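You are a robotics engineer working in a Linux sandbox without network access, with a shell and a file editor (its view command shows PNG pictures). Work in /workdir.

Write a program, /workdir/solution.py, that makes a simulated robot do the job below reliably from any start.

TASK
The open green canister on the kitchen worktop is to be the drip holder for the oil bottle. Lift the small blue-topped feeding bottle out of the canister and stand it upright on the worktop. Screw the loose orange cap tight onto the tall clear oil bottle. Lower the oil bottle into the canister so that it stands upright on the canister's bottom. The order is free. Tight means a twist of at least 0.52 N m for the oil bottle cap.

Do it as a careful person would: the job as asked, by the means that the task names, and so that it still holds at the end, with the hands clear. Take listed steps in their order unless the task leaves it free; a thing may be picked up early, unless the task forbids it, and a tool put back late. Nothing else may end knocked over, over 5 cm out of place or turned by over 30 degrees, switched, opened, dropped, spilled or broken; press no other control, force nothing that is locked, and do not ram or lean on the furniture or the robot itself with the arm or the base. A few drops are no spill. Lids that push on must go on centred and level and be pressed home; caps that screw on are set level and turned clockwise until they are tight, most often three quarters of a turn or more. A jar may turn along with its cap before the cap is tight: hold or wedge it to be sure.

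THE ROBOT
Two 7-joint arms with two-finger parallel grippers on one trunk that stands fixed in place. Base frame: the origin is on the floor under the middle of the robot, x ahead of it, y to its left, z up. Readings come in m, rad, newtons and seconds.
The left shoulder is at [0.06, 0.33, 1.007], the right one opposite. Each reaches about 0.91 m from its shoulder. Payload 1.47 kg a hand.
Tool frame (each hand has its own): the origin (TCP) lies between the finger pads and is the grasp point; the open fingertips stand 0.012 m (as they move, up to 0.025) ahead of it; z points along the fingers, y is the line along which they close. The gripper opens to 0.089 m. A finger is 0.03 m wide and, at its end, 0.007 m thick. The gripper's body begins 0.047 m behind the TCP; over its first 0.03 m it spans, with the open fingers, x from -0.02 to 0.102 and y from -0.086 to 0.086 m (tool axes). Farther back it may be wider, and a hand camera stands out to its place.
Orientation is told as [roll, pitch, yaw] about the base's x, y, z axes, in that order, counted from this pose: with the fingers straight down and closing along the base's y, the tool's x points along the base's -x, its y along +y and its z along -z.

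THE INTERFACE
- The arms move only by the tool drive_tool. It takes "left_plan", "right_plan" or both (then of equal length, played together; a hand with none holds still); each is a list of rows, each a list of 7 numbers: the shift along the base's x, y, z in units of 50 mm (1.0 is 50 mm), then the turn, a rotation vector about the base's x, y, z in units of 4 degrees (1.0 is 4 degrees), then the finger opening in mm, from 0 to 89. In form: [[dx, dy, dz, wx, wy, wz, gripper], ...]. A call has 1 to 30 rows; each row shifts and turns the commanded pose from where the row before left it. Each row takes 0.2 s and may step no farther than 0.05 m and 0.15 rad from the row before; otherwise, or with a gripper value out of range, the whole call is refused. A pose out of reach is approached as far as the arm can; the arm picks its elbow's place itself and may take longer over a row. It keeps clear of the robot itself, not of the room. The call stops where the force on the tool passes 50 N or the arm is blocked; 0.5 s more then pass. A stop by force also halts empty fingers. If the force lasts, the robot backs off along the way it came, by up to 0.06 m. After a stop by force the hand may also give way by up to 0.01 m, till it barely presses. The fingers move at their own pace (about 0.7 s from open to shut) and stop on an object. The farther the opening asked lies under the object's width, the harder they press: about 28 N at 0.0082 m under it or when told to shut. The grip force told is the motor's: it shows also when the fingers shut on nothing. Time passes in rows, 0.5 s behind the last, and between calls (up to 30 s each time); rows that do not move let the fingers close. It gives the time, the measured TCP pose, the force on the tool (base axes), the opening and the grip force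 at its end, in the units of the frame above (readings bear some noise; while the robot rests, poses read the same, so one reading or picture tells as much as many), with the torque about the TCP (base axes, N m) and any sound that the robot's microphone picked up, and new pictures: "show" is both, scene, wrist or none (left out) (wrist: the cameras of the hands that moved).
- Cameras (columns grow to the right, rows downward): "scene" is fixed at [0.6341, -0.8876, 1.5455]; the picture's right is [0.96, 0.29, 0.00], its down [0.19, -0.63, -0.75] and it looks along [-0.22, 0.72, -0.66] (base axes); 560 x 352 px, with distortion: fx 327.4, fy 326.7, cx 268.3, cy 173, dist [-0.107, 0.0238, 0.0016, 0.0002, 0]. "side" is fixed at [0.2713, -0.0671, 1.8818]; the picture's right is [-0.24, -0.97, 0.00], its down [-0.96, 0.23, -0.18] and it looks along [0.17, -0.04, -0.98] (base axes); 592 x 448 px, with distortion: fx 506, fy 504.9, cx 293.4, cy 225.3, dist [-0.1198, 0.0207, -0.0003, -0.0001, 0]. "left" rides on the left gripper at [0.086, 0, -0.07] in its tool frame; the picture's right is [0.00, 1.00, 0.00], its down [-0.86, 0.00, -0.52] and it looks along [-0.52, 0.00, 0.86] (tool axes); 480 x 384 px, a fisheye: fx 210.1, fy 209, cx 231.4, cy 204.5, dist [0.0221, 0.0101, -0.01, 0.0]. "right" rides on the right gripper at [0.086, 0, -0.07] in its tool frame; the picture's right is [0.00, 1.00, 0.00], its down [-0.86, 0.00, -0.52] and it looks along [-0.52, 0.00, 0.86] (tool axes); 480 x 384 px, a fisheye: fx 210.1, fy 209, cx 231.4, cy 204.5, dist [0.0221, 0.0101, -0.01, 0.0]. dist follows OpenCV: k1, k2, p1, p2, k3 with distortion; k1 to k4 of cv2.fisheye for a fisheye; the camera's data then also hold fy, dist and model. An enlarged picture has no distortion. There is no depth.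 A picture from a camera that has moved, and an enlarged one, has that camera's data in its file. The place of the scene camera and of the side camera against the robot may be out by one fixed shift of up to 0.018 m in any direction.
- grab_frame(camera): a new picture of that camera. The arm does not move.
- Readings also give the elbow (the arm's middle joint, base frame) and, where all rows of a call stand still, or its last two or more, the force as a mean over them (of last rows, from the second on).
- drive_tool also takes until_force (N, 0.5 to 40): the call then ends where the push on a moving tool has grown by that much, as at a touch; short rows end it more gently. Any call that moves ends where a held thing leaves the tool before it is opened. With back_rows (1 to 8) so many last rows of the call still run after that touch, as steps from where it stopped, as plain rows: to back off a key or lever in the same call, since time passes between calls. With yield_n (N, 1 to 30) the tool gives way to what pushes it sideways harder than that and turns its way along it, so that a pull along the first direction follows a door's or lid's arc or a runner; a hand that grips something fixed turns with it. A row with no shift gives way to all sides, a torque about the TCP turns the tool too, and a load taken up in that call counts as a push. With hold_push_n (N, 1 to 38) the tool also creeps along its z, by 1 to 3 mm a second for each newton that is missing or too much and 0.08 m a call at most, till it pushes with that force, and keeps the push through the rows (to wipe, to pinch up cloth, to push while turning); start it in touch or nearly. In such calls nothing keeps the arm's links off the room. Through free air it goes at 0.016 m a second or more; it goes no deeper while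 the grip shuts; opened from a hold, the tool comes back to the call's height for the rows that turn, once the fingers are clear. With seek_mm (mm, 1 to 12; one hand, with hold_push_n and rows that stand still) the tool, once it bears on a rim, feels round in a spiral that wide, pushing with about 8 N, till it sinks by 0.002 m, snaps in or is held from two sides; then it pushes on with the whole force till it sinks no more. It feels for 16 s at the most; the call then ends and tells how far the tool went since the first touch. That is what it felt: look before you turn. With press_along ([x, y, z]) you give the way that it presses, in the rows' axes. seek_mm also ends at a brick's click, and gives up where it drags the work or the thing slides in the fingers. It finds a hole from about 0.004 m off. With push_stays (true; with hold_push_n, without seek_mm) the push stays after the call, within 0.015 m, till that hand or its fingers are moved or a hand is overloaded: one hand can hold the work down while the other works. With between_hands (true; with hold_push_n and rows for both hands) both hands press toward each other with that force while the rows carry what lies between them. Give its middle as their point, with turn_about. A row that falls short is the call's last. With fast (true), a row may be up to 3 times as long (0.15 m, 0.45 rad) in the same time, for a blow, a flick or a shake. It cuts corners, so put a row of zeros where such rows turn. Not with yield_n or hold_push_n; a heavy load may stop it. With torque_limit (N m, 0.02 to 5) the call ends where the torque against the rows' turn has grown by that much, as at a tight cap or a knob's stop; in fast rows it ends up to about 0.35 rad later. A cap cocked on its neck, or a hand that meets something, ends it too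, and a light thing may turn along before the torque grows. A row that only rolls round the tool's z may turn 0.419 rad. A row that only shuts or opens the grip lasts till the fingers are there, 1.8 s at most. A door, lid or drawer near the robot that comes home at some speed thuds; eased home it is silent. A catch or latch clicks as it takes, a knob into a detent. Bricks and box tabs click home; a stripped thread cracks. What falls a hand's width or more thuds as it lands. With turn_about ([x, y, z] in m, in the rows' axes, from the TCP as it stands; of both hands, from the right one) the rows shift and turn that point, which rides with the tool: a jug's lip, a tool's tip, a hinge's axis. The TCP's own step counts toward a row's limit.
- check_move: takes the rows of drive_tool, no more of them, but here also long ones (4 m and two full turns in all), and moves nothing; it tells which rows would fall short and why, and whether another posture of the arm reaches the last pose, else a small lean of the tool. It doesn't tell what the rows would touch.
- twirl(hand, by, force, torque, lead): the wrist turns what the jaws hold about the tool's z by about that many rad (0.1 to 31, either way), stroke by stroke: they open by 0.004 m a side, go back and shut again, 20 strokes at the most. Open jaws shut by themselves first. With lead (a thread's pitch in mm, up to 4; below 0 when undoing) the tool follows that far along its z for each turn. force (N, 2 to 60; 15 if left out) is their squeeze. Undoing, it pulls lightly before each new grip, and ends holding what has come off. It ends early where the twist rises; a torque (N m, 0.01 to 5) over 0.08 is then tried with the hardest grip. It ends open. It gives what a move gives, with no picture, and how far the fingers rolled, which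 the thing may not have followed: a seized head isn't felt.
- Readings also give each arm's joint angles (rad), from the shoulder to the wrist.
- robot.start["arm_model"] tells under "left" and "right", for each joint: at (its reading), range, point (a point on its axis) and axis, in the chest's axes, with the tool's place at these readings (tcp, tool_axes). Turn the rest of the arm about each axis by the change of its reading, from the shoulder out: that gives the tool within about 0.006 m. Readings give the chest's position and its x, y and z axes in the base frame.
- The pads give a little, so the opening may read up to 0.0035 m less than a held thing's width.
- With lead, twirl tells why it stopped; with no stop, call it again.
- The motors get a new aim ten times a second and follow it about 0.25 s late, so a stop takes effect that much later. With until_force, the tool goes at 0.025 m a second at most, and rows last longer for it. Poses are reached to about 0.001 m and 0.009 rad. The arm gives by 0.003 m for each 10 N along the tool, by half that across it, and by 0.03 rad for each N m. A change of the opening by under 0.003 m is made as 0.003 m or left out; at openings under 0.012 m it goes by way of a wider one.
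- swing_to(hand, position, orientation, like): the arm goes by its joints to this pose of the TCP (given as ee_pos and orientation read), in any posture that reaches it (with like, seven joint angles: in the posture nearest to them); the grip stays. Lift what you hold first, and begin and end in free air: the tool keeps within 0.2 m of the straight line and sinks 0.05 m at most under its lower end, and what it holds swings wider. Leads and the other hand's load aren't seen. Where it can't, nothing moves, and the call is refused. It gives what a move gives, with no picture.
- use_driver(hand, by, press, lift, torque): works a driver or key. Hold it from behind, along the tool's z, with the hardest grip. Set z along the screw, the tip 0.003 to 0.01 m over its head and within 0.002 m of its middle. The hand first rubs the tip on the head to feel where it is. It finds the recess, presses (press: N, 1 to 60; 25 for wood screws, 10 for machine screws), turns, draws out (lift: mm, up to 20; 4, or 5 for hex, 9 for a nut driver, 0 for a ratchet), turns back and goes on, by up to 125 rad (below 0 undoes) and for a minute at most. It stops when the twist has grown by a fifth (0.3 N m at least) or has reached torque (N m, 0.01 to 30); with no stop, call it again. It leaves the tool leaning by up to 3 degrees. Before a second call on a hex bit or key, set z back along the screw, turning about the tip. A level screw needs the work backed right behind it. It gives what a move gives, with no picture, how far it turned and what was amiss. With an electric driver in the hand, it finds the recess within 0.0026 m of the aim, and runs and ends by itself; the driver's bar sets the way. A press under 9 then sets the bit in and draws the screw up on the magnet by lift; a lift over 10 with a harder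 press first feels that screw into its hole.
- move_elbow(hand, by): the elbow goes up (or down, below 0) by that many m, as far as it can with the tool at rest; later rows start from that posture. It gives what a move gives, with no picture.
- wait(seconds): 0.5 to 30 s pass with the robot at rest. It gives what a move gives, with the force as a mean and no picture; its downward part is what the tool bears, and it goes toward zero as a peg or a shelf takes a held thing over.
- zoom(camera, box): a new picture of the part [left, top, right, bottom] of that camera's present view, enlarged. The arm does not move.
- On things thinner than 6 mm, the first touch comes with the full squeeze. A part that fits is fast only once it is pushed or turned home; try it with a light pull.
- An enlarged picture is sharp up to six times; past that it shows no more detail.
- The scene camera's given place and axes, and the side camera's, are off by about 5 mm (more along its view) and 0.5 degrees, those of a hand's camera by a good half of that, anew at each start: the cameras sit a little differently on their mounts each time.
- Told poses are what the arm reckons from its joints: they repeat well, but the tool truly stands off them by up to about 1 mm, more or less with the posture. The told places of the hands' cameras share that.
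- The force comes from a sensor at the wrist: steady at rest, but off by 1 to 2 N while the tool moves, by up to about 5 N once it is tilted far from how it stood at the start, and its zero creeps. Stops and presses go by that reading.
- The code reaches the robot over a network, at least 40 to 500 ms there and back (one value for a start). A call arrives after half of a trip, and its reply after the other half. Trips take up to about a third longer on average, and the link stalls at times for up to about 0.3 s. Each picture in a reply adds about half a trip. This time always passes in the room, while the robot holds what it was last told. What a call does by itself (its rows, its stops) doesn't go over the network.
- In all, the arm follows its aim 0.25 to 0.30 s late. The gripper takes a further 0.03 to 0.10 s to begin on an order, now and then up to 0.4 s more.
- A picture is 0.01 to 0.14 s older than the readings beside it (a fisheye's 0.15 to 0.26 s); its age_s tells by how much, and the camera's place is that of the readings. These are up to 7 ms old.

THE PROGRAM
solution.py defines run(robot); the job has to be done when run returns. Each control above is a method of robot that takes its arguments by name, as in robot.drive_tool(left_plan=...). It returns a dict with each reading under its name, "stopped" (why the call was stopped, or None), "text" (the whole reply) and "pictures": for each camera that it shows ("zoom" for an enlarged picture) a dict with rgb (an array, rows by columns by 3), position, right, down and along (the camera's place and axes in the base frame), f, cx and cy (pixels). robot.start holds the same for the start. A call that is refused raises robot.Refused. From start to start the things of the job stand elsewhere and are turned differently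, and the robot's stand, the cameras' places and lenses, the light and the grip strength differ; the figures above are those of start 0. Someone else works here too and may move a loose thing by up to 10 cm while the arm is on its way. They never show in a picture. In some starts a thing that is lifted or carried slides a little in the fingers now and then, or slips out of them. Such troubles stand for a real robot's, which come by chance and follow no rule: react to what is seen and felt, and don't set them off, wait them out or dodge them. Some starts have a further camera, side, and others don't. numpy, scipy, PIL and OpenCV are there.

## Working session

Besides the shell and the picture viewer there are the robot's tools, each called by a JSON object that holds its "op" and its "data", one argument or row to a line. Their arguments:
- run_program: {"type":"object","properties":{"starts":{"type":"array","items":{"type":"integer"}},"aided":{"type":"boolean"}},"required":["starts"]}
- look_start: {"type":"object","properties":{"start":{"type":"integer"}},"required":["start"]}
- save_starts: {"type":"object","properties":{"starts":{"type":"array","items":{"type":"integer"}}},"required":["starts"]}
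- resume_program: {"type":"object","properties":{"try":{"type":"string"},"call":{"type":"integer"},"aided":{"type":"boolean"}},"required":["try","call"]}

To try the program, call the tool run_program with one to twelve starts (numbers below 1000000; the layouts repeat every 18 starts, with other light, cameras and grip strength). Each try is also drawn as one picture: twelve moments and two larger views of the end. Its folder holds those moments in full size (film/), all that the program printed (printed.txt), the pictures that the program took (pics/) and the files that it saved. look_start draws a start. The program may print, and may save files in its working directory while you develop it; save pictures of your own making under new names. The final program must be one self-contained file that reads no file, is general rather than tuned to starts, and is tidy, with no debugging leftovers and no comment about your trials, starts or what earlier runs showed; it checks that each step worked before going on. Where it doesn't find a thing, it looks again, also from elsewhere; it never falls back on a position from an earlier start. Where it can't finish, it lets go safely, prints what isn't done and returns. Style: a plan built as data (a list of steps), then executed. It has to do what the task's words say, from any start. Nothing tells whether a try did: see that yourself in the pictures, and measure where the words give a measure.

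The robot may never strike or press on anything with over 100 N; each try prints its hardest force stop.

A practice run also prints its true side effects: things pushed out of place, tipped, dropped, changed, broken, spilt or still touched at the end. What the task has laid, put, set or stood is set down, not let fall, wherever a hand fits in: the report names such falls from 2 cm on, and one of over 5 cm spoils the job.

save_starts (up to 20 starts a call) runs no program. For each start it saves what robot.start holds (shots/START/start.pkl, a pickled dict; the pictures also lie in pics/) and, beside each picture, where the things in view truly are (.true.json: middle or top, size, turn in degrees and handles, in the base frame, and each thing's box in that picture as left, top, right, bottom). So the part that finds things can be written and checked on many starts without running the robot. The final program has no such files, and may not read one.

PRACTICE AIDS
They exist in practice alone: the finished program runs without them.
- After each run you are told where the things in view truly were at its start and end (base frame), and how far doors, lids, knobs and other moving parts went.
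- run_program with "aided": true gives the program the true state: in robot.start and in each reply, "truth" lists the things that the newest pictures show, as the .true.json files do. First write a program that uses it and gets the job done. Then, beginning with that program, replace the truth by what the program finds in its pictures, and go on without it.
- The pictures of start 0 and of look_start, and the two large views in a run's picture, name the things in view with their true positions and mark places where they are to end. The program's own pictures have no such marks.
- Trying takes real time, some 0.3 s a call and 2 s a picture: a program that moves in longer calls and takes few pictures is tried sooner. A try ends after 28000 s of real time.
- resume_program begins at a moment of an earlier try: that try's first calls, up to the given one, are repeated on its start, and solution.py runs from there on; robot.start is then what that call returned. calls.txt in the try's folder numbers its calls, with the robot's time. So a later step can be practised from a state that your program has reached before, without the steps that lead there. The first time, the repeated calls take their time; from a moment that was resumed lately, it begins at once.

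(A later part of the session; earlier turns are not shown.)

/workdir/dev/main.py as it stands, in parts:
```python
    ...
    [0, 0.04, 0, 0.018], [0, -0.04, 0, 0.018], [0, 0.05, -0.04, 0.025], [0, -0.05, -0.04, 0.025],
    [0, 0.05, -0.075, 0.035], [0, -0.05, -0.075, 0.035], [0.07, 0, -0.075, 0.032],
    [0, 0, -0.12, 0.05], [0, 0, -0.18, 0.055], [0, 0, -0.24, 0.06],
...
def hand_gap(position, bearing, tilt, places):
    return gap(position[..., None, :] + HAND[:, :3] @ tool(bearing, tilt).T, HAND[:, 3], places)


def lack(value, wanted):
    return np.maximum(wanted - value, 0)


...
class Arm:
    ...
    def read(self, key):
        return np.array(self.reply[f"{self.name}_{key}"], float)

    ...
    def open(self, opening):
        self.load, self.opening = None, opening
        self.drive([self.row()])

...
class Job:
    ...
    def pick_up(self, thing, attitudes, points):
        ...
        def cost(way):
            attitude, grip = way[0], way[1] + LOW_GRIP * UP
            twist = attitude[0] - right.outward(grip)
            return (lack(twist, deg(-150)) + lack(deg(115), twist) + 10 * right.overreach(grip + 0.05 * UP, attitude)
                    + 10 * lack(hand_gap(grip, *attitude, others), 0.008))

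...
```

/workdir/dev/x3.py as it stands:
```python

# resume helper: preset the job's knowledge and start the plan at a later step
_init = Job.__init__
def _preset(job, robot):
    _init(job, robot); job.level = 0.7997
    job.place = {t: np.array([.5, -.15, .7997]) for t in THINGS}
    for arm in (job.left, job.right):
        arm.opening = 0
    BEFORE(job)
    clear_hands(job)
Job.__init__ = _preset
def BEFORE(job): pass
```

```bash
cd /workdir && sed -n 720,1030p dev/main.py
```

```text
        bearing, along = self.side_bearing(spot), np.arctan2(axis[1], axis[0])
        skews = (0, 20, -20, 40, -40, 60, -60, 80, -80) if thing is CAP else (0, 12, -12)
        attitudes = [(unwrapped(along + deg(skew + reverse), right.outward(middle)), tilt)
                     for skew in skews for tilt in (shape.tilt, 0.0, deg(20), deg(-28)) for reverse in (0, 180)]
        points = [middle + shift * axis for shift in ((0,) if thing is CAP else (0, -0.03, 0.03, -0.06))]
        attitude, point = self.pick_up(thing, attitudes, points)
        if attitude == attitudes[0] and point is points[0]:
            self.carry(right, spot, (bearing, shape.tilt), 0.03)
            right.move(at(spot, max(right.position[2], self.level + height + 0.05)))
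            right.move(right.position, (bearing, raised))
            self.put_down(spot, height, (bearing, raised))
        else:
            attitude = (deg(70) if heading(attitude[0]) @ axis > 0 else deg(-110), attitude[1])
            self.carry(right, spot, attitude, 0.03)
            self.put_down(spot, LOW_GRIP, attitude)

    def fetch_cap(self):
        """Put the standing cap where the left hand can take it."""
        right, spot, cap = self.right, self.handy_spot(), self.place[CAP]
        twists = deg(sorted(range(-135, 106, 15), key=abs))
        attitudes = [(right.outward(cap) + twist, tilt) for tilt in (0.0, deg(20), deg(-28)) for twist in twists]
        (_, tilt), _ = self.pick_up(CAP, attitudes, [cap])
        bearing = max(right.outward(spot) + twists, key=lambda b: hand_gap(spot + LOW_GRIP * UP, b, tilt, self.others(CAP)))
        self.carry(right, spot, (bearing, tilt), 0.03)
        self.put_down(spot, LOW_GRIP, (bearing, tilt))

    # The steps

    def unfold_arms(self):
        self.left.unfold()
        self.right.unfold()

    def survey(self):
        right = self.right
        self.left.look_out(*RESTS["left"])
        views = []
        for lookout in LOOKOUTS[:2]:
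            right.look_out(*lookout)
            views.append(right.view())
        seen_level = worktop_level(views)
        self.floor_plan = level_grid(WORK_AREA, seen_level)
        self.bare = agreement(views, self.floor_plan) > 0.3
        if self.level is None:
            self.level = seen_level
        self.fallen = {}
        for thing in self.place:
            self.search(thing, views)

    def set_in_order(self):
        """Find the things; stand up what has fallen, and fetch the cap if it has strayed."""
        for _ in range(5):
            self.survey()
            if self.fallen:
                self.stand_up(next(iter(self.fallen)))
            elif CAP in self.place and not self.cap_is_handy() and apart(self.handy_spot(), self.place[CAP]) > 0.03:
                self.fetch_cap()
            else:
                return
        raise Setback("the things do not stay in order")

    def hold_bottle(self):
        right, grasp = self.right, GRASPS[BOTTLE]
        usual = self.side_bearing(self.place[BOTTLE])
        bearing = self.roomy_bearing(BOTTLE, usual + deg(np.arange(-40, 11, 5)), usual, 0.11)
        attitude, back = (bearing, grasp.tilt), -heading(bearing)
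        right.opening = grasp.opening
        right.move(self.place[BOTTLE] + 0.11 * back + 0.32 * UP, (bearing, deg(55)))
        self.approach(right, BOTTLE, attitude, [0.11 * back + 0.15 * UP])
        right.move(self.place[BOTTLE] + 0.11 * back + grasp.height * UP, attitude)
        grip = self.approach(right, BOTTLE, attitude, [0.065 * back])
        require(not right.feel(grip, attitude, pace=0.01), "the hand meets something at the oil bottle")
        right.shut_on(BOTTLE)

    def bring_bottle(self):
        """Stand the oil bottle where it is to be capped, and take a fresh grip of it there."""
        right, grasp = self.right, GRASPS[BOTTLE]
        spot, attitude = self.capping_spot(), (CAPPING_BEARING, grasp.tilt)
        right.move(right.position + 0.012 * UP, pace=0.006)
        right.move(at(spot, right.position[2]), attitude, pace=0.015)
        self.place[BOTTLE] = spot
        touched = right.feel(spot + (grasp.height - 0.025) * UP, attitude, force=3, pace=0.002)
        require(touched, "nothing bears the oil bottle")
        right.open(66)
        right.move(spot + grasp.height * UP, attitude)
        right.shut_on(BOTTLE)

    def sight_neck(self):
        """Find the neck by two views half a turn apart; their errors cancel, which also trues up the camera."""
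        left, bottle = self.left, self.place[BOTTLE]
        left.opening = GRASPS[CAP].opening
        left.move(at(bottle, self.level + HOVER), (left.outward(bottle) - deg(30), 0.0))
        first = self.confirm(left, BOTTLE)
        left.roll(np.pi)
        second = self.confirm(left, BOTTLE)
        require(apart(first, second) < 0.025, "the two views of the neck differ")
        self.place[BOTTLE] = (first + second) / 2
        left.camera_shift += left.axes.T @ (first - second) / 2

    def take_cap(self):
        left, grasp = self.left, GRASPS[CAP]
        usual = left.outward(self.place[CAP]) + deg(150)
        attitude = (self.roomy_bearing(CAP, usual - deg(np.arange(0, 301, 10)), usual), 0.0)
        self.approach(left, CAP, attitude, [(HOVER - grasp.height) * UP, 0.058 * UP])
        cap = self.place[CAP]
        left.move(cap + 0.044 * UP, attitude)
        touched = left.feel(cap + 0.004 * UP, attitude, pace=0.0015)
        rise = left.position[2] - FINGERTIPS - self.level
        require(touched and abs(rise) < 0.018, "the fingers do not reach the worktop beside the cap")
        self.level += rise
        self.place = {thing: foot + rise * UP for thing, foot in self.place.items()}
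        left.move(self.place[CAP] + grasp.height * UP, attitude)
        left.shut_on(CAP)
        left.true_up(self.place[CAP])

    def seat_cap(self):
        left, grasp = self.left, GRASPS[CAP]
        seat = self.place[BOTTLE] + CAP_SEAT * UP
        attitude = (left.outward(seat) + deg(150), 0.0)
        left.move(at(left.position, self.level + HOVER))
        left.move(at(seat, self.level + HOVER), attitude)
        hang = left.position - left.load_place()
        left.move(seat + hang + 0.030 * UP, attitude)
        left.move(seat + hang + 0.022 * UP, attitude)
        require(left.feel(seat + hang - 0.008 * UP, attitude, pace=0.002), "the cap does not meet the neck")
        if left.position[2] - hang[2] > seat[2] + 0.005:
            left.drive([left.row()] * 5, hold_push_n=8, seek_mm=5)
        cap = left.load_place()
        require(abs(cap[2] - seat[2]) < 0.005, "the cap does not go down over the neck")
        left.berth = left.position, attitude
        if np.linalg.norm(left.position - cap - grasp.height * UP) > 0.002:
            left.open(grasp.opening)
            left.move(at(seat, cap[2] + grasp.height), attitude)
            left.shut_on(CAP)

    def screw_cap(self):
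        left, turned = self.left, 0.0
        for _ in range(4):
            if left.wrist < -WRIST_RANGE + 0.5:
                left.open(GRASPS[CAP].opening)
                left.roll(WRIST_RANGE - left.wrist)
                left.shut_on(CAP)
            start = left.wrist
            stopped = left.roll(-WRIST_RANGE - start, pace=0.2, hold_push_n=5, torque_limit=0.2)
            turned += start - left.wrist
            if stopped:
                break
        height = left.load_place()[2] - self.level
        require(stopped and turned > 2 and height < CAP_SEAT + 0.002, "the cap does not run down its thread")

    def tighten_cap(self):
        left = self.left
        left.open(GRASPS[CAP].opening)
        if left.wrist < 0:
            left.roll(1.5)
        unloaded = left.read("wrist_torque")[2]
        left.shut_on(CAP)
        twist = 0.0
        for _ in range(25):
            left.roll(-0.04)
            twist = max(twist, left.read("wrist_torque")[2] - unloaded)
            if twist > TWIST:
                break
        require(twist > 0.8 * TWIST, f"the cap takes no more than {twist:.2f} N m")
        left.open(GRASPS[CAP].opening)
        self.place = {**self.others(BOTTLE, CAP), CAPPED: self.place[BOTTLE]}
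        self.right.load = None

    def leave_bottle(self):
        self.withdraw(self.left)
        self.left.look_out(*RESTS["left"])
        self.release(self.right)

    def take_feeder(self):
        right, grasp = self.right, GRASPS[FEEDER]
        if not self.in_canister(self.place[FEEDER]):
            return
        attitude = (FEEDER_BEARING, grasp.tilt)
        right.opening = grasp.opening
        stations = [0.16 * UP - 0.03 * heading(attitude[0]), 0.06 * UP]
        grip = self.approach(right, FEEDER, attitude, stations)
        require(not right.feel(grip, attitude, force=5, pace=0.005), "the hand meets something at the feeding bottle")
        right.shut_on(FEEDER)
        right.true_up(at(right.position, grip[2] - grasp.height))

    def lift_over_rim(self, point):
        """Raise the held bottle, on its way to above the point, till its foot is higher than the canister's rim."""
        right = self.right
        clear = self.level + CANISTER.height + 0.03
        right.move(at(point, clear + GRASPS[right.load].height), pace=0.015)
        sag = clear - right.load_place()[2]
        if sag > 0.005:
            right.move(right.position + sag * UP)

    def beside_canister(self, point):
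        """The place on the way from the canister to the point where a bottle is just clear of it."""
        canister = self.place[CANISTER]
        return canister + min(0.12, apart(point, canister)) * unit(at(point - canister, 0))

    def stand_feeder(self):
        right, grasp = self.right, GRASPS[FEEDER]
        if not right.load:
            return
        attitude = right.attitude
        spot = self.open_spot(FEEDER, grasp.height, attitude)
        self.lift_over_rim(right.position)
        right.berth = spot + grasp.height * UP, attitude
        right.move(at(self.beside_canister(spot), right.position[2]), attitude)
        right.move(at(spot, right.position[2] - CANISTER.height + 0.02), attitude)
        self.set_down(right, spot, attitude)
        require(abs(right.load_place()[2] - self.level) < 0.008, "the feeding bottle does not come down on the worktop")
        self.place[FEEDER] = spot
        right.open(80)
        right.move(right.position + 0.09 * UP)
        self.place[FEEDER] = self.confirm(right, FEEDER)
        self.withdraw(right)

    def take_capped(self):
        right, grasp = self.right, GRASPS[CAPPED]
        if self.in_canister(self.place[CAPPED]):
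            return
        bearing = self.roomy_bearing(CAPPED, CARRY_BEARING + deg(np.arange(-30, 21, 5)), CARRY_BEARING, 0.07)
        attitude, back = (bearing, grasp.tilt), -heading(bearing)
        right.opening = 85
        right.move(self.place[CAPPED] + 0.10 * back + 0.31 * UP, attitude)
        grip = self.approach(right, CAPPED, attitude, [0.10 * back + 0.10 * UP, 0.07 * back + 0.02 * UP])
        require(not right.feel(grip, attitude, pace=0.01), "the hand meets something at the oil bottle")
        right.shut_on(CAPPED)
        right.true_up(at(right.position, grip[2] - grasp.height))

    def lower_capped(self):
        left, right, grasp = self.left, self.right, GRASPS[CAPPED]
        if not right.load:
            return
        attitude = (CARRY_BEARING, grasp.tilt)
        left.move(self.place[CANISTER] + [-0.20, 0.18, 0.32], (deg(-45), deg(50)))
        self.place[CANISTER] = self.confirm(left, CANISTER, 0.15)
        right.move(right.position + 0.02 * UP, pace=0.01)
        self.lift_over_rim(self.beside_canister(right.position))
        for _ in range(4):
            canister = self.place[CANISTER] = self.confirm(left, CANISTER, 0.15)
            if apart(canister, right.position) < 0.01:
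                break
            right.move(at(canister, right.position[2]), attitude)
        floor = self.resting(CAPPED, canister)
        self.set_down(right, floor, attitude)
        require(abs(right.load_place()[2] - floor[2]) < 0.008, "the oil bottle does not reach the canister's bottom")
        self.place[CAPPED] = floor
        right.open(grasp.opening)
        right.move(right.position + 0.035 * UP)
        right.move(right.position + 0.04 * UP - 0.10 * heading(attitude[0]))
        self.place[CAPPED] = self.confirm(right, CAPPED)
        self.withdraw(right)

    def inspect(self):
        self.set_in_order()
        require(self.in_canister(self.place[CAPPED]), "the oil bottle is not in the canister")
        require(not self.in_canister(self.place[FEEDER]), "the feeding bottle is still in the canister")


# After a setback both hands let go and the plan goes on from the step named; if none is, the step is tried again.
Step = namedtuple("Step", "name action resume")
PLAN = [
    Step("unfold the arms", Job.unfold_arms, None),
    Step("find the things", Job.set_in_order, "find the things"),
    Step("take hold of the oil bottle", Job.hold_bottle, "find the things"),
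    Step("stand it ready for capping", Job.bring_bottle, "find the things"),
    Step("find its neck", Job.sight_neck, "find the things"),
    Step("pick up the cap", Job.take_cap, "find the things"),
    Step("set the cap on the neck", Job.seat_cap, "find the things"),
    Step("screw the cap down", Job.screw_cap, None),
    Step("tighten the cap", Job.tighten_cap, None),
    Step("let go of the oil bottle", Job.leave_bottle, None),
    Step("find the things again", Job.set_in_order, "find the things again"),
    Step("take hold of the feeding bottle", Job.take_feeder, "find the things again"),
    Step("stand it on the worktop", Job.stand_feeder, "find the things again"),
    Step("take hold of the capped bottle", Job.take_capped, "find the things again"),
    Step("lower it into the canister", Job.lower_capped, "find the things again"),
    Step("check the result", Job.inspect, "find the things again"),
]
TRIES = 4


def clear_hands(job):
    for arm in (job.left, job.right):
        for _ in range(2):
            try:
                job.let_go(arm)
                break
            except Setback as trouble:
                print(f"While letting go: {trouble}.")


def run(robot):
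    job, names = Job(robot), [step.name for step in PLAN]
    setbacks, index = dict.fromkeys(names, 0), 0
    while index < len(PLAN):
        step = PLAN[index]
        try:
            step.action(job)
            index += 1
        except (Setback, robot.Refused) as trouble:
            print(f"Setback in '{step.name}': {trouble}.")
            setbacks[step.name] += 1
            if setbacks[step.name] == TRIES:
                clear_hands(job)
                print("Not done: " + "; ".join(names[index:]) + ".")
                return
            if step.resume:
                clear_hands(job)
                index = names.index(step.resume)
    print("Done.")
```

```bash
cd /workdir && cat dev/mk.sh dev/mkr.sh dev/lg.sh; ls runs; cat dev/trace.py
```

```text
cd /workdir/dev
if [ "$1" = clean ]; then cp main.py ../solution.py; else cat main.py trace.py $2 > ../solution.py; fi
python3 -c "import ast;ast.parse(open('/workdir/solution.py').read())"
# mkr.sh PHASE LASTSTEP [extra.py] : build a resume version
cd /workdir/dev
if [ "$1" = 1 ]; then T="(CANISTER, FEEDER, BOTTLE, CAP)"; F="find the things"; else T="(CANISTER, FEEDER, CAPPED)"; F="find the things again"; fi
(cat main.py trace.py x3.py; echo "THINGS = $T"; echo "_n = [s.name for s in PLAN]; PLAN[:] = PLAN[_n.index('$F'):_n.index('$2') + 1]"; [ -n "$3" ] && cat $3) > ../solution.py
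python3 -c "import ast;ast.parse(open('/workdir/solution.py').read())"
# lg.sh RUN FROMPATTERN LINES THING : compact log with the truth of one thing
awk -v p="$2" -v n="${5:-1}" '$0~p{c++} c>=n{print}' /workdir/runs/$1/out.txt | grep -v "^      res\|^      fit" | sed -E "s/ qL.*//; s/the force on the tool changed by as much as was asked.*/touch/; s/TRUTH .*(\('${4:-feeding bottle}', [^)]*\)).*/TRUTH \1/; /TRUTH \[/d; s/ Mz [-0-9.]*//; s/stopped in row//" | awk '/TRUTH/{if($0==l)next; l=$0} {print}' | cut -c1-${W:-150} | head -$3
002_start0
003_start0
004_start0
005_start0
006_start0
007_start0
008_start1
008_start2
008_start3
008_start4
008_start5
008_start6
008_start7
008_start8
009_start1
009_start10
009_start11
009_start12
009_start13
009_start14
009_start15
009_start16
009_start5
009_start7
009_start8
009_start9
010_start0
010_start11
011_start0
012_start0
012_start11
012_start14
012_start8
013_start14
013_start19
013_start20
013_start21
013_start22
013_start23
013_start24
013_start25
013_start27
013_start28
013_start35
013_start8
014_start24
015_start24
016_start24
017_start14
017_start21
017_start22
017_start23
017_start24
017_start25
017_start27
017_start35
017_start4
017_start8
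018_start22
019_start1
019_start14
019_start21
019_start23
019_start24
019_start25
019_start27
019_start35
019_start5
019_start8
020_start1
021_start1
022_start24
023_start24


# ---- dev tracing (not in the final file)
import traceback as _tb
_out = None
def _log(*a):
    print(*a, file=_out, flush=True)
def _f(v, k=1000): return None if v is None else np.round(np.asarray(v, float) * k, 1).tolist()
_drive, _find, _fit, _run, _tu = Arm.drive, Arm.find, fit, run, Arm.true_up
def _d(self, rows, **o):
    try: return _drive(self, rows, **o)
    finally:
        r = self.reply
        extra = [l for l in r['text'].split('\n') if ':' not in l or 'sound' in l]
        _log('  t%.1f' % r['t'], self.name[0], 'n%d' % len(rows), o or '', _f(self.position), 'att', _f(np.degrees(self.attitude), 1), 'F', _f(self.read('contact_force'), 1), 'Mz %.2f' % self.read('wrist_torque')[2], 'w', _f(self.read('grip_width')), 'j7 %.2f' % self.wrist, ('STOP ' + r['stopped'][:110]) if r['stopped'] else '', extra or '')
def _fi(view, thing, foot, *a):
    f, q = _fit(view, thing, foot, *a); _log('      fit', thing.name, 'guess', _f(foot), '->', _f(f), 'q %.2f' % q); return f, q
def _fn(self, thing, *a, **k):
    f = _find(self, thing, *a, **k); _log('    FIND', self.name[0], thing.name, _f(f), 'rel', None if f is None else _f(self.axes.T @ (f - self.position))); return f
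def _t(self, *a, **k):
    _tu(self, *a, **k); _log('    SHIFT', self.name, _f(self.camera_shift))
_mv, _vw = Arm.move, Arm.view
def _m(self, target, *a, **k):
    _mv(self, target, *a, **k); _log('      res', _f(self.position - target))
def _v(self):
    r = self.robot.grab_frame(camera=self.name)
    if r.get('truth'): _log('      TRUTH', [(t['name'][:14], _f(t.get('centre', t.get('top'))), t.get('tilt')) for t in r['truth'] if t['name'] in ('oil bottle', 'oil bottle cap', 'canister', 'feeding bottle')])
    return View(r['pictures'][self.name], self.axes @ self.camera_shift)
Arm.drive, Arm.find, fit, Arm.true_up, Arm.move, Arm.view = _d, _fn, _fi, _t, _m, _v
_bp = best_pose
def best_pose(views, thing, middle, level):
    p = _bp(views, thing, middle, level); _log('    POSE', thing.name, len(views), 's %.2f' % p.score, 'mid', _f(p.foot + p.axis * {CAP: .01, CAPPED: .099, FEEDER: .075}[thing]), 'slope %d yaw %d' % (np.degrees(np.arcsin(p.axis[2])), np.degrees(np.arctan2(p.axis[1], p.axis[0])))); return p
def _wrap(step):
    def act(job):
        _log('STEP', step.name)
        try: step.action(job)
        except BaseException as e:
            _log('EXC', repr(e)); raise
        _log('  END level', job.level, {t.name: _f(p) for t, p in job.place.items()}, 'qL', job.left.reply['left_joint angles'], 'qR', job.right.reply['right_joint angles'])
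    return step._replace(action=act)
PLAN[:] = [_wrap(s) for s in PLAN]
def run(robot):
    global _out
    _out = open('out.txt', 'w')
    try: _run(robot)
    except Exception:
        _log(_tb.format_exc()); raise
```

```bash
cd /workdir && sh dev/mk.sh dev; grep -n "EXC\|POSE.* 2 \|STOP" runs/023_start24/out.txt | cut -c1-220 | head -50
```

```text
57:    POSE cap 2 s 0.72 mid [426.6, -31.3, 820.7] slope 0 yaw -168
67:    POSE cap 2 s 0.72 mid [426.6, -31.3, 820.7] slope 0 yaw -168
77:    POSE cap 2 s 0.72 mid [426.6, -31.3, 820.7] slope 0 yaw -168
95:    POSE cap 2 s 0.89 mid [422.7, -27.0, 820.7] slope 0 yaw -166
100:  t118.6 r n27 {'until_force': 4} [417.6, -28.1, 899.3] att [13.4, -19.9] F [0.1, 0.4, 0.3] Mz 0.03 w 68.3 j7 -0.13 STOP stopped in row 15 (right hand): the force on the tool changed by as much as was asked; the comm
101:EXC Setback('the fingers do not get round the cap')
138:    POSE cap 2 s 0.69 mid [426.3, -31.9, 820.7] slope 0 yaw -168
150:    POSE cap 2 s 0.69 mid [426.3, -31.9, 820.7] slope 0 yaw -168
162:    POSE cap 2 s 0.69 mid [426.3, -31.9, 820.7] slope 0 yaw -168
181:    POSE cap 2 s 0.90 mid [423.2, -26.4, 820.7] slope 0 yaw -166
186:  t156.4 r n27 {'until_force': 4} [417.8, -27.1, 898.2] att [13.8, -19.7] F [-0.2, 0.3, 0.1] Mz 0.03 w 68.3 j7 -0.12 STOP stopped in row 15 (right hand): the force on the tool changed by as much as was asked; the com
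187:EXC Setback('the fingers do not get round the cap')
224:    POSE cap 2 s 0.70 mid [426.5, -31.9, 820.7] slope 0 yaw -168
236:    POSE cap 2 s 0.70 mid [426.5, -31.9, 820.7] slope 0 yaw -168
249:    POSE cap 2 s 0.70 mid [426.5, -31.9, 820.7] slope 0 yaw -168
269:    POSE cap 2 s 0.90 mid [423.1, -26.8, 820.7] slope 0 yaw -167
274:  t194.2 r n27 {'until_force': 4} [417.2, -28.0, 896.8] att [12.9, -19.4] F [0.0, 0.2, 0.3] Mz 0.02 w 68.3 j7 -0.08 STOP stopped in row 15 (right hand): the force on the tool changed by as much as was asked; the comm
275:EXC Setback('the fingers do not get round the cap')
311:    POSE cap 2 s 0.75 mid [427.3, -32.7, 820.7] slope 0 yaw -172
323:    POSE cap 2 s 0.75 mid [427.3, -32.7, 820.7] slope 0 yaw -172
335:    POSE cap 2 s 0.75 mid [427.3, -32.7, 820.7] slope 0 yaw -172
354:    POSE cap 2 s 0.90 mid [422.9, -26.4, 820.7] slope 0 yaw -166
367:  t252.0 r n25 {'until_force': 3} [596.2, -235.6, 827.6] att [-109.9, -20.0] F [0.3, -0.8, 0.2] Mz 0.05 w 40.9 j7 1.17 STOP stopped in row 15 (right hand): the force on the tool changed by as much as was asked; the c
409:    POSE cap 2 s 0.82 mid [602.5, -240.2, 822.7] slope -33 yaw 49
416:    POSE cap 2 s 0.88 mid [602.3, -242.4, 820.7] slope 0 yaw 70
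433:  t301.4 r n25 {'until_force': 3} [604.2, -236.2, 823.3] att [67.0, 69.8] F [0.3, -1.4, -0.3] Mz 0.11 w 41.3 j7 -2.55 STOP stopped in row 14 (right hand): the force on the tool changed by as much as was asked; the co
471:    POSE cap 2 s 0.89 mid [619.2, -227.3, 809.7] slope 90 yaw 3
478:    POSE cap 2 s 0.95 mid [617.8, -227.5, 809.7] slope 90 yaw 6
491:  t347.3 r n25 {'until_force': 3} [428.8, -100.2, 829.9] att [-28.1, -0.2] F [0.2, -0.4, 0.2] Mz 0.01 w 41.6 j7 0.55 STOP stopped in row 14 (right hand): the force on the tool changed by as much as was asked; the com
527:    POSE cap 2 s 0.90 mid [431.7, -98.4, 809.7] slope 90 yaw -3
534:    POSE cap 2 s 0.95 mid [429.6, -97.2, 809.7] slope 90 yaw 2
563:  t388.1 r n19 {'until_force': 3} [428.7, -203.8, 874.9] att [85.1, 90.0] F [-0.4, -0.8, 0.2] Mz -0.01 w 56.8 j7 -2.90 STOP stopped in row 8 (right hand): the force on the tool changed by as much as was asked; the co
595:  t408.6 l n27 {'until_force': 4} [423.6, -99.0, 822.2] att [101.0, -0.1] F [-0.1, -0.5, 0.8] Mz -0.01 w 59.7 j7 2.65 STOP stopped in row 17 (left hand): the force on the tool changed by as much as was asked; the com
616:  t422.8 l n16 {'until_force': 4} [427.4, -210.4, 1011.5] att [94.2, 0.2] F [0.5, -0.8, 0.9] Mz -0.02 w 41.3 j7 2.64 STOP stopped in row 16 (left hand): the force on the tool changed by as much as was asked; the comm
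622:  t428.4 l n28 {'hold_push_n': 5, 'torque_limit': 0.2} [427.3, -209.4, 1008.6] att [-156.9, 0.0] F [0.4, -0.5, 1.1] Mz -0.56 w 41.3 j7 -1.57 STOP stopped in row 25 (left hand): the torque grew by the amount asked; th
```

```bash
cd /workdir && grep -n -B4 "do not get round" runs/023_start24/out.txt | grep -v "res \[" | cut -c1-220 | head -40; ls runs/023_start24 runs/023_start24/film
```

```text
98-  t115.1 r n4  [416.7, -28.6, 959.5] att [12.9, -20.2] F [0.0, 0.4, 0.4] Mz 0.03 w 68.3 j7 -0.08  
100-  t118.6 r n27 {'until_force': 4} [417.6, -28.1, 899.3] att [13.4, -19.9] F [0.1, 0.4, 0.3] Mz 0.03 w 68.3 j7 -0.13 STOP stopped in row 15 (right hand): the force on the tool changed by as much as was asked; the comm
101:EXC Setback('the fingers do not get round the cap')
--
184-  t152.8 r n5  [417.2, -27.4, 959.5] att [13.7, -19.8] F [-0.3, 0.2, 0.3] Mz 0.04 w 68.3 j7 -0.07  
186-  t156.4 r n27 {'until_force': 4} [417.8, -27.1, 898.2] att [13.8, -19.7] F [-0.2, 0.3, 0.1] Mz 0.03 w 68.3 j7 -0.12 STOP stopped in row 15 (right hand): the force on the tool changed by as much as was asked; the com
187:EXC Setback('the fingers do not get round the cap')
--
272-  t190.6 r n5  [416.9, -28.3, 960.0] att [12.8, -19.9] F [0.1, 0.4, 0.6] Mz 0.02 w 68.3 j7 -0.03  
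274-  t194.2 r n27 {'until_force': 4} [417.2, -28.0, 896.8] att [12.9, -19.4] F [0.0, 0.2, 0.3] Mz 0.02 w 68.3 j7 -0.08 STOP stopped in row 15 (right hand): the force on the tool changed by as much as was asked; the comm
275:EXC Setback('the fingers do not get round the cap')
runs/023_start24:
calls.txt
film
film.png
out.txt
pics
printed.txt
solution.py

runs/023_start24/film:
00_64s.png
01_80s.png
02_96s.png
03_115s.png
04_136s.png
05_160s.png
06_201s.png
07_235s.png
08_279s.png
09_333s.png
10_390s.png
11_440s.png
```

```bash
cd /workdir && sed -n '1,101p' runs/023_start24/out.txt | grep -v "res \[\|  fit" | cut -c1-170 | tail -42; sed -n '354,368p' runs/023_start24/out.txt | grep -v "res \[\|  fit" | cut -c1-150
```

```text
      TRUTH [('feeding bottle', [590.0, -40.0, 879.0], 0), ('oil bottle', [427.0, -257.0, 899.0], 0), ('canister', [590.0, -40.0, 871.0], 0), ('oil bottle cap', [417.0, -
    FIND r open oil bottle None rel None
      TRUTH [('feeding bottle', [590.0, -40.0, 879.0], 0), ('oil bottle', [427.0, -257.0, 899.0], 0), ('canister', [590.0, -40.0, 871.0], 0), ('oil bottle cap', [417.0, -
    FIND r open oil bottle None rel None
  t94.6 r n6  [400.1, -340.4, 1169.8] att [-0.2, 30.1] F [-0.4, -0.4, -0.7] Mz 0.05 w 68.3 j7 -0.59  
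      TRUTH [('feeding bottle', [590.0, -40.0, 879.0], 0), ('oil bottle', [427.0, -257.0, 899.0], 0), ('canister', [590.0, -40.0, 871.0], 0)]
    FIND r open oil bottle None rel None
      TRUTH [('feeding bottle', [590.0, -40.0, 879.0], 0), ('oil bottle', [427.0, -257.0, 899.0], 0), ('canister', [590.0, -40.0, 871.0], 0)]
    FIND r open oil bottle [432.3, -260.4, 799.7] rel [-158.1, -78.5, 336.5]
      TRUTH [('feeding bottle', [590.0, -40.0, 879.0], 0), ('oil bottle', [427.0, -257.0, 899.0], 0), ('canister', [590.0, -40.0, 871.0], 0)]
    FIND r cap None rel None
      TRUTH [('feeding bottle', [590.0, -40.0, 879.0], 0), ('oil bottle', [427.0, -257.0, 899.0], 0), ('canister', [590.0, -40.0, 871.0], 0)]
    FIND r cap None rel None
    POSE cap 2 s 0.72 mid [426.6, -31.3, 820.7] slope 0 yaw -168
  t98.4 r n2  [400.1, -340.4, 1169.7] att [-0.2, 30.1] F [-0.5, -0.6, -0.7] Mz 0.06 w 68.3 j7 -0.59  
      TRUTH [('feeding bottle', [590.0, -40.0, 879.0], 0), ('oil bottle', [427.0, -257.0, 899.0], 0), ('canister', [590.0, -40.0, 871.0], 0)]
    FIND r cap None rel None
      TRUTH [('feeding bottle', [590.0, -40.0, 879.0], 0), ('oil bottle', [427.0, -257.0, 899.0], 0), ('canister', [590.0, -40.0, 871.0], 0)]
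    FIND r cap None rel None
    POSE cap 2 s 0.72 mid [426.6, -31.3, 820.7] slope 0 yaw -168
  t101.7 r n6  [450.1, -160.2, 1169.7] att [0.1, 29.9] F [-0.1, -0.8, -0.7] Mz 0.07 w 68.3 j7 -0.23  
      TRUTH [('feeding bottle', [590.0, -40.0, 879.0], 0), ('oil bottle', [427.0, -257.0, 899.0], 0), ('canister', [590.0, -40.0, 871.0], 0), ('oil bottle cap', [417.0, -
    FIND r cap None rel None
      TRUTH [('feeding bottle', [590.0, -40.0, 879.0], 0), ('oil bottle', [427.0, -257.0, 899.0], 0), ('canister', [590.0, -40.0, 871.0], 0), ('oil bottle cap', [417.0, -
    FIND r cap None rel None
    POSE cap 2 s 0.72 mid [426.6, -31.3, 820.7] slope 0 yaw -168
  t105.2 r n7  [440.0, 50.0, 1169.5] att [9.9, 29.9] F [0.2, -0.8, -1.1] Mz 0.07 w 68.3 j7 0.03  
      TRUTH [('feeding bottle', [590.0, -40.0, 879.0], 0), ('oil bottle', [427.0, -257.0, 899.0], 0), ('canister', [590.0, -40.0, 871.0], 0), ('oil bottle cap', [417.0, -
      TRUTH [('feeding bottle', [590.0, -40.0, 879.0], 0), ('oil bottle', [427.0, -257.0, 899.0], 0), ('canister', [590.0, -40.0, 871.0], 0), ('oil bottle cap', [417.0, -
    FIND r cap None rel None
      TRUTH [('feeding bottle', [590.0, -40.0, 879.0], 0), ('oil bottle', [427.0, -257.0, 899.0], 0), ('canister', [590.0, -40.0, 871.0], 0), ('oil bottle cap', [417.0, -
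    FIND r cap None rel None
    POSE cap 3 s 0.82 mid [422.4, -28.6, 822.7] slope -33 yaw 176
  t108.6 r n6  [330.1, -15.2, 1080.0] att [39.9, 30.2] F [0.0, -0.4, -0.5] Mz 0.04 w 68.3 j7 -0.60  
      TRUTH [('feeding bottle', [590.0, -40.0, 879.0], 0), ('oil bottle', [427.0, -257.0, 899.0], 0), ('canister', [590.0, -40.0, 871.0], 0), ('oil bottle cap', [417.0, -
  t110.3 r n4  [329.8, -115.3, 1079.1] att [39.9, 30.1] F [-0.3, -0.1, -0.8] Mz 0.01 w 68.3 j7 -0.77  
      TRUTH [('feeding bottle', [590.0, -40.0, 879.0], 0), ('oil bottle', [427.0, -257.0, 899.0], 0), ('canister', [590.0, -40.0, 871.0], 0), ('oil bottle cap', [417.0, -
    POSE cap 2 s 0.89 mid [422.7, -27.0, 820.7] slope 0 yaw -166
  t113.7 r n10  [417.4, -28.9, 1079.5] att [12.9, -20.2] F [0.0, 0.5, 0.2] Mz 0.04 w 68.3 j7 0.00  
  t115.1 r n4  [416.7, -28.6, 959.5] att [12.9, -20.2] F [0.0, 0.4, 0.4] Mz 0.03 w 68.3 j7 -0.08  
  t118.6 r n27 {'until_force': 4} [417.6, -28.1, 899.3] att [13.4, -19.9] F [0.1, 0.4, 0.3] Mz 0.03 w 68.3 j7 -0.13 STOP stopped in row 15 (right hand): the force on the 
EXC Setback('the fingers do not get round the cap')
    POSE cap 2 s 0.90 mid [422.9, -26.4, 820.7] slope 0 yaw -166
  t226.3 r n10  [417.7, -27.8, 1079.4] att [13.8, -19.9] F [0.3, 0.0, 0.3] Mz 0.01 w 68.3 j7 0.06  
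  t227.7 r n4  [416.5, -27.9, 959.7] att [13.8, -19.8] F [0.2, 0.1, 0.4] Mz 0.02 w 68.3 j7 -0.02  
  t233.7 r n27 {'until_force': 4} [416.7, -28.7, 827.3] att [13.7, -20.3] F [-0.1, -0.1, 0.0] Mz 0.01 w 68.3 j7 -0.12  
  t235.0 r n1  [417.3, -28.1, 827.7] att [13.7, -20.2] F [-0.2, -0.2, 0.3] Mz 0.01 w 41.3 j7 -0.12  
  t238.0 r n12  [416.9, -28.2, 1057.2] att [13.7, -20.3] F [0.2, 0.0, 0.2] Mz 0.01 w 41.3 j7 0.05  
  t245.7 r n32  [597.2, -235.8, 1057.2] att [-110.0, -19.9] F [0.6, -0.9, -0.5] Mz 0.06 w 40.9 j7 1.45  
  t248.5 r n11  [596.2, -236.1, 853.4] att [-109.9, -20.0] F [0.0, -0.9, -0.1] Mz 0.04 w 40.9 j7 1.20  
  t252.0 r n25 {'until_force': 3} [596.2, -235.6, 827.6] att [-109.9, -20.0] F [0.3, -0.8, 0.2] Mz 0.05 w 40.9 j7 1.17 STOP stopped in row 15 (right h
  t253.1 r n1  [596.2, -235.6, 827.5] att [-109.9, -20.0] F [0.1, -0.8, -0.1] Mz 0.04 w 60.1 j7 1.17  
```

View /workdir/runs/023_start24/film/03_115s.png

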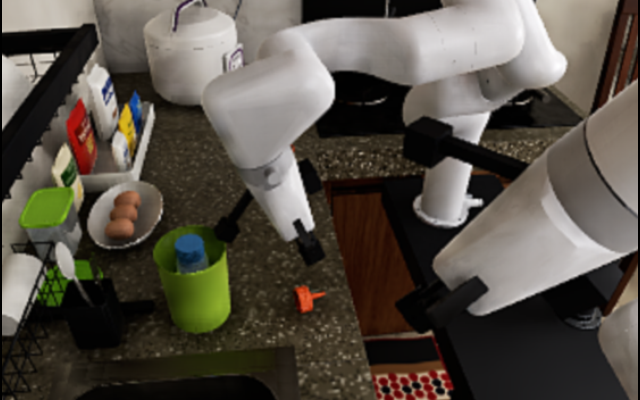

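```bash
cd /workdir && python3 - <<'E'
s=open('dev/main.py').read()
s=s.replace("[0.07, 0, -0.075, 0.032]","[0.078, 0, -0.078, 0.035]")
s=s.replace("10 * lack(hand_gap(grip, *attitude, others), 0.008))","10 * lack(hand_gap(grip, *attitude, others), 0.012))")
open('dev/main.py','w').write(s)
E
sh dev/mk.sh dev; cp dev/main.py dev/main_v3b.py
```

```text
(no output)
```

{"op": "run_program", "data": {
  "starts": [40]
}}

```text
start 40: the program ran to its end; ended at 241 s after 169 calls; force stops 0; side effects: none; picture: runs/024_start40/film.png
truly, at the start (base frame, m): feeding bottle middle [0.69, -0.04, 0.879], turned -90.0 degrees; terrazzo worktop top [0.61, -0.23, 0.8], turned -90.0 degrees; oil bottle middle [0.612, -0.339, 0.899], turned -167.0 degrees; canister middle [0.69, -0.04, 0.871], turned -90.0 degrees; oil bottle cap middle [0.52, -0.05, 0.81], turned -90.0 degrees
truly, at the end (base frame, m): feeding bottle middle [0.674, -0.358, 0.875], turned -92.0 degrees; terrazzo worktop top [0.61, -0.23, 0.8], turned -90.0 degrees; oil bottle middle [0.693, -0.041, 0.903], turned -142.0 degrees; canister middle [0.69, -0.04, 0.871], turned -90.0 degrees; oil bottle cap middle [0.693, -0.041, 0.996], turned -5.0 degrees
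truly, parts that move: rice cooker lever slides from 0 (shut) to 18 (open) mm: -0 at the start, -0 to -0 on the way, -0 at the end
Done.
```

{"op": "run_program", "data": {
  "starts": [41,42,43,44,45,46,47,48,49,50,51,52]
}}

```text
start 41: the program ran to its end; ended at 216 s after 180 calls; force stops 0; side effects: rack bottle tipped; picture: runs/025_start41/film.png
truly, at the start (base frame, m): feeding bottle middle [0.64, -0.04, 0.879], turned -90.0 degrees; terrazzo worktop top [0.56, -0.23, 0.8], turned -90.0 degrees; oil bottle middle [0.454, -0.419, 0.899], turned -141.0 degrees; canister middle [0.64, -0.04, 0.871], turned -90.0 degrees; carrier bag middle [0.8, 0.687, 1.063], turned -90.0 degrees
truly, at the end (base frame, m): feeding bottle middle [0.663, -0.405, 0.825], turned -125.0 degrees; terrazzo worktop top [0.56, -0.23, 0.8], turned -90.0 degrees; oil bottle middle [0.651, -0.045, 0.903], turned -146.0 degrees; canister middle [0.643, -0.04, 0.871], turned -92.0 degrees; oil bottle cap middle [0.651, -0.045, 0.996], turned -10.0 degrees
truly, parts that move: rice cooker lever slides from 0 (shut) to 18 (open) mm: -0 at the start, -0 to -0 on the way, -0 at the end
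Setback in 'stand it on the worktop': the feeding bottle has slipped out of the fingers.
Done.

start 42: the program ran to its end; ended at 220 s after 191 calls; force stops 0; side effects: none; picture: runs/025_start42/film.png
truly, at the start (base frame, m): feeding bottle middle [0.59, -0.04, 0.879], turned -90.0 degrees; terrazzo worktop top [0.51, -0.23, 0.8], turned -90.0 degrees; oil bottle middle [0.366, -0.193, 0.899], turned -139.0 degrees; canister middle [0.59, -0.04, 0.871], turned -90.0 degrees; drinking glass middle [0.74, 0.22, 1.291], turned -90.0 degrees; oil bottle cap middle [0.42, -0.05, 0.81], turned -90.0 degrees; soup bowl middle [0.78, 0.07, 1.272], turned -90.0 degrees
truly, at the end (base frame, m): feeding bottle middle [0.569, -0.367, 0.875], turned -90.0 degrees; terrazzo worktop top [0.51, -0.23, 0.8], turned -90.0 degrees; oil bottle middle [0.601, -0.046, 0.903], turned -146.0 degrees; canister middle [0.593, -0.04, 0.871], turned -92.0 degrees; oil bottle cap middle [0.601, -0.046, 0.996], turned -3.0 degrees; soup bowl middle [0.78, 0.07, 1.272], turned -90.0 degrees; steel fork middle [0.725, 0.0, 0.889], turned -161.0 degrees; drinking glass middle [0.74, 0.22, 1.291], turned -90.0 degrees; rice paddle middle [0.76, -0.01, 0.899], turned 0.0 degrees
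Done.

start 43: the program ran to its end; ended at 247 s after 169 calls; force stops 0; side effects: none; picture: runs/025_start43/film.png
truly, at the start (base frame, m): feeding bottle middle [0.64, -0.04, 0.879], turned -90.0 degrees; terrazzo worktop top [0.56, -0.23, 0.8], turned -90.0 degrees; oil bottle middle [0.474, -0.448, 0.899], turned -104.0 degrees; canister middle [0.64, -0.04, 0.871], turned -90.0 degrees; oil bottle cap middle [0.47, -0.05, 0.81], turned -90.0 degrees
truly, at the end (base frame, m): feeding bottle middle [0.618, -0.363, 0.875], turned -90.0 degrees; terrazzo worktop top [0.56, -0.23, 0.8], turned -90.0 degrees; oil bottle middle [0.646, -0.042, 0.903], turned -103.0 degrees; canister middle [0.642, -0.039, 0.871], turned -91.0 degrees; oil bottle cap middle [0.646, -0.042, 0.996], turned -2.0 degrees
truly, parts that move: rice cooker lever slides from 0 (shut) to 18 (open) mm: -0 at the start, -0 to -0 on the way, -0 at the end; rice cooker lid turns from 0 (shut) to 88 (open) degrees: -0 at the start, -0 to -0 on the way, -0 at the end; back burner knob turns from 0 (shut) to 160 (open) degrees: 0 at the start, 0 to 0 on the way, 0 at the end
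Done.

start 44: the program ran to its end; ended at 205 s after 170 calls; force stops 0; side effects: none; picture: runs/025_start44/film.png
truly, at the start (base frame, m): feeding bottle middle [0.64, -0.04, 0.879], turned -90.0 degrees; terrazzo worktop top [0.56, -0.23, 0.8], turned -90.0 degrees; oil bottle middle [0.49, -0.138, 0.899], turned -41.0 degrees; canister middle [0.64, -0.04, 0.871], turned -90.0 degrees; oil bottle cap middle [0.47, -0.05, 0.81], turned -90.0 degrees; drinking glass middle [0.79, 0.22, 1.291], turned -90.0 degrees
truly, at the end (base frame, m): feeding bottle middle [0.62, -0.365, 0.875], turned -90.0 degrees; terrazzo worktop top [0.56, -0.23, 0.8], turned -90.0 degrees; oil bottle middle [0.643, -0.042, 0.903], turned -34.0 degrees; canister middle [0.64, -0.04, 0.871], turned -90.0 degrees; oil bottle cap middle [0.643, -0.042, 0.996], turned -4.0 degrees; steel fork middle [0.775, 0.0, 0.889], turned -161.0 degrees
Done.

start 45: the program ran to its end; ended at 242 s after 170 calls; force stops 0; side effects: none; picture: runs/025_start45/film.png
truly, at the start (base frame, m): feeding bottle middle [0.69, 0.01, 0.879], turned -90.0 degrees; terrazzo worktop top [0.61, -0.18, 0.8], turned -90.0 degrees; oil bottle middle [0.491, -0.172, 0.899], turned 159.0 degrees; canister middle [0.69, 0.01, 0.871], turned -90.0 degrees; oil bottle cap middle [0.52, 0.0, 0.81], turned -90.0 degrees
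truly, at the end (base frame, m): feeding bottle middle [0.682, -0.302, 0.875], turned -90.0 degrees; terrazzo worktop top [0.61, -0.18, 0.8], turned -90.0 degrees; oil bottle middle [0.69, 0.005, 0.903], turned 162.0 degrees; canister middle [0.69, 0.01, 0.871], turned -90.0 degrees; oil bottle cap middle [0.69, 0.005, 0.996], turned -4.0 degrees
Done.

start 46: the program ran to its end; ended at 268 s after 170 calls; force stops 0; side effects: none; picture: runs/025_start46/film.png
truly, at the start (base frame, m): feeding bottle middle [0.64, 0.01, 0.879], turned -90.0 degrees; terrazzo worktop top [0.56, -0.18, 0.8], turned -90.0 degrees; oil bottle middle [0.627, -0.161, 0.899], turned -12.0 degrees; canister middle [0.64, 0.01, 0.871], turned -90.0 degrees
truly, at the end (base frame, m): feeding bottle middle [0.629, -0.311, 0.875], turned -90.0 degrees; terrazzo worktop top [0.56, -0.18, 0.8], turned -90.0 degrees; oil bottle middle [0.639, 0.008, 0.903], turned 8.0 degrees; canister middle [0.64, 0.01, 0.871], turned -90.0 degrees; oil bottle cap middle [0.639, 0.008, 0.996], turned -1.0 degrees
Done.

start 47: the program ran to its end; ended at 202 s after 169 calls; force stops 0; side effects: none; picture: runs/025_start47/film.png
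truly, at the start (base frame, m): feeding bottle middle [0.69, -0.04, 0.879], turned -90.0 degrees; terrazzo worktop top [0.61, -0.23, 0.8], turned -90.0 degrees; oil bottle middle [0.639, -0.329, 0.899], turned -2.0 degrees; canister middle [0.69, -0.04, 0.871], turned -90.0 degrees; oil bottle cap middle [0.52, -0.05, 0.81], turned -90.0 degrees
truly, at the end (base frame, m): feeding bottle middle [0.669, -0.357, 0.875], turned -90.0 degrees; terrazzo worktop top [0.61, -0.23, 0.8], turned -90.0 degrees; oil bottle middle [0.691, -0.042, 0.903], turned 20.0 degrees; canister middle [0.69, -0.04, 0.871], turned -90.0 degrees; oil bottle cap middle [0.691, -0.042, 0.996], turned -5.0 degrees
truly, parts that move: rice cooker lever slides from 0 (shut) to 18 (open) mm: -0 at the start, -0 to -0 on the way, -0 at the end
Done.

start 48: the program ran to its end; ended at 201 s after 170 calls; force stops 0; side effects: none; picture: runs/025_start48/film.png
truly, at the start (base frame, m): feeding bottle middle [0.59, -0.04, 0.879], turned -90.0 degrees; terrazzo worktop top [0.51, -0.23, 0.8], turned -90.0 degrees; oil bottle middle [0.471, -0.419, 0.899], turned 116.0 degrees; canister middle [0.59, -0.04, 0.871], turned -90.0 degrees
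truly, at the end (base frame, m): feeding bottle middle [0.571, -0.369, 0.875], turned -93.0 degrees; terrazzo worktop top [0.51, -0.23, 0.8], turned -90.0 degrees; oil bottle middle [0.596, -0.039, 0.903], turned 123.0 degrees; canister middle [0.59, -0.04, 0.871], turned -90.0 degrees; oil bottle cap middle [0.596, -0.039, 0.996], turned 2.0 degrees; steel fork middle [0.725, 0.0, 0.889], turned -161.0 degrees; rice paddle middle [0.76, -0.01, 0.899], turned 0.0 degrees
truly, parts that move: rice cooker lever slides from 0 (shut) to 18 (open) mm: -0 at the start, -0 to -0 on the way, -0 at the end
Done.

start 49: the program ran to its end; ended at 197 s after 169 calls; force stops 0; side effects: none; picture: runs/025_start49/film.png
truly, at the start (base frame, m): feeding bottle middle [0.64, 0.01, 0.879], turned -90.0 degrees; terrazzo worktop top [0.56, -0.18, 0.8], turned -90.0 degrees; oil bottle middle [0.642, -0.401, 0.899], turned 63.0 degrees; canister middle [0.64, 0.01, 0.871], turned -90.0 degrees; soup bowl middle [0.83, 0.12, 1.272], turned -90.0 degrees; drinking glass middle [0.79, 0.27, 1.291], turned -90.0 degrees; oil bottle cap middle [0.47, 0.0, 0.81], turned -90.0 degrees
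truly, at the end (base frame, m): feeding bottle middle [0.633, -0.313, 0.875], turned -92.0 degrees; terrazzo worktop top [0.56, -0.18, 0.8], turned -90.0 degrees; oil bottle middle [0.639, 0.006, 0.903], turned 88.0 degrees; canister middle [0.64, 0.01, 0.871], turned -90.0 degrees; oil bottle cap middle [0.639, 0.006, 0.996], turned 5.0 degrees
truly, parts that move: rice cooker lid turns from 0 (shut) to 88 (open) degrees: -0 at the start, -0 to -0 on the way, -0 at the end; rice cooker lever slides from 0 (shut) to 18 (open) mm: -0 at the start, -0 to -0 on the way, -0 at the end
Done.

start 50: the program ran to its end; ended at 230 s after 173 calls; force stops 0; side effects: none; picture: runs/025_start50/film.png
truly, at the start (base frame, m): feeding bottle middle [0.59, -0.04, 0.879], turned -90.0 degrees; terrazzo worktop top [0.51, -0.23, 0.8], turned -90.0 degrees; oil bottle middle [0.406, -0.132, 0.899], turned -12.0 degrees; canister middle [0.59, -0.04, 0.871], turned -90.0 degrees; carrier bag middle [0.75, 0.687, 1.063], turned -90.0 degrees; melamine plate middle [0.788, 0.529, 1.306], turned -89.0 degrees; melamine plate middle [0.788, 0.492, 1.304], turned -89.0 degrees; melamine plate middle [0.788, 0.456, 1.31], turned -90.0 degrees; melamine plate middle [0.788, 0.415, 1.283], turned -90.0 degrees
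truly, at the end (base frame, m): feeding bottle middle [0.569, -0.365, 0.875], turned -91.0 degrees; terrazzo worktop top [0.51, -0.23, 0.8], turned -90.0 degrees; oil bottle middle [0.591, -0.046, 0.903], turned -18.0 degrees; canister middle [0.59, -0.04, 0.871], turned -90.0 degrees; oil bottle cap middle [0.591, -0.046, 0.996], turned -2.0 degrees; steel fork middle [0.725, 0.0, 0.889], turned -161.0 degrees; soup bowl middle [0.78, 0.07, 1.272], turned -90.0 degrees; drinking glass middle [0.74, 0.22, 1.291], turned -90.0 degrees; rice paddle middle [0.76, -0.01, 0.899], turned 0.0 degrees
Done.

start 51: the program ran to its end; ended at 192 s after 169 calls; force stops 0; side effects: none; picture: runs/025_start51/film.png
truly, at the start (base frame, m): feeding bottle middle [0.69, 0.01, 0.879], turned -90.0 degrees; terrazzo worktop top [0.61, -0.18, 0.8], turned -90.0 degrees; oil bottle middle [0.627, -0.172, 0.899], turned -126.0 degrees; canister middle [0.69, 0.01, 0.871], turned -90.0 degrees; oil bottle cap middle [0.52, 0.0, 0.81], turned -90.0 degrees
truly, at the end (base frame, m): feeding bottle middle [0.681, -0.312, 0.875], turned -90.0 degrees; terrazzo worktop top [0.61, -0.18, 0.8], turned -90.0 degrees; oil bottle middle [0.691, 0.004, 0.903], turned -109.0 degrees; canister middle [0.69, 0.01, 0.871], turned -90.0 degrees; oil bottle cap middle [0.691, 0.004, 0.996], turned -2.0 degrees
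Done.

start 52: the program ran to its end; ended at 212 s after 173 calls; force stops 0; side effects: none; picture: runs/025_start52/film.png
truly, at the start (base frame, m): feeding bottle middle [0.69, 0.01, 0.879], turned -90.0 degrees; terrazzo worktop top [0.61, -0.18, 0.8], turned -90.0 degrees; oil bottle middle [0.622, -0.275, 0.899], turned 128.0 degrees; canister middle [0.69, 0.01, 0.871], turned -90.0 degrees; oil bottle cap middle [0.52, 0.0, 0.81], turned -90.0 degrees
truly, at the end (base frame, m): feeding bottle middle [0.684, -0.299, 0.875], turned -90.0 degrees; terrazzo worktop top [0.61, -0.18, 0.8], turned -90.0 degrees; oil bottle middle [0.694, 0.018, 0.903], turned 153.0 degrees; canister middle [0.69, 0.01, 0.871], turned -90.0 degrees; oil bottle cap middle [0.694, 0.018, 0.996], turned 1.0 degrees
truly, parts that move: rice cooker lever slides from 0 (shut) to 18 (open) mm: -0 at the start, -0 to -0 on the way, -0 at the end
Done.
```

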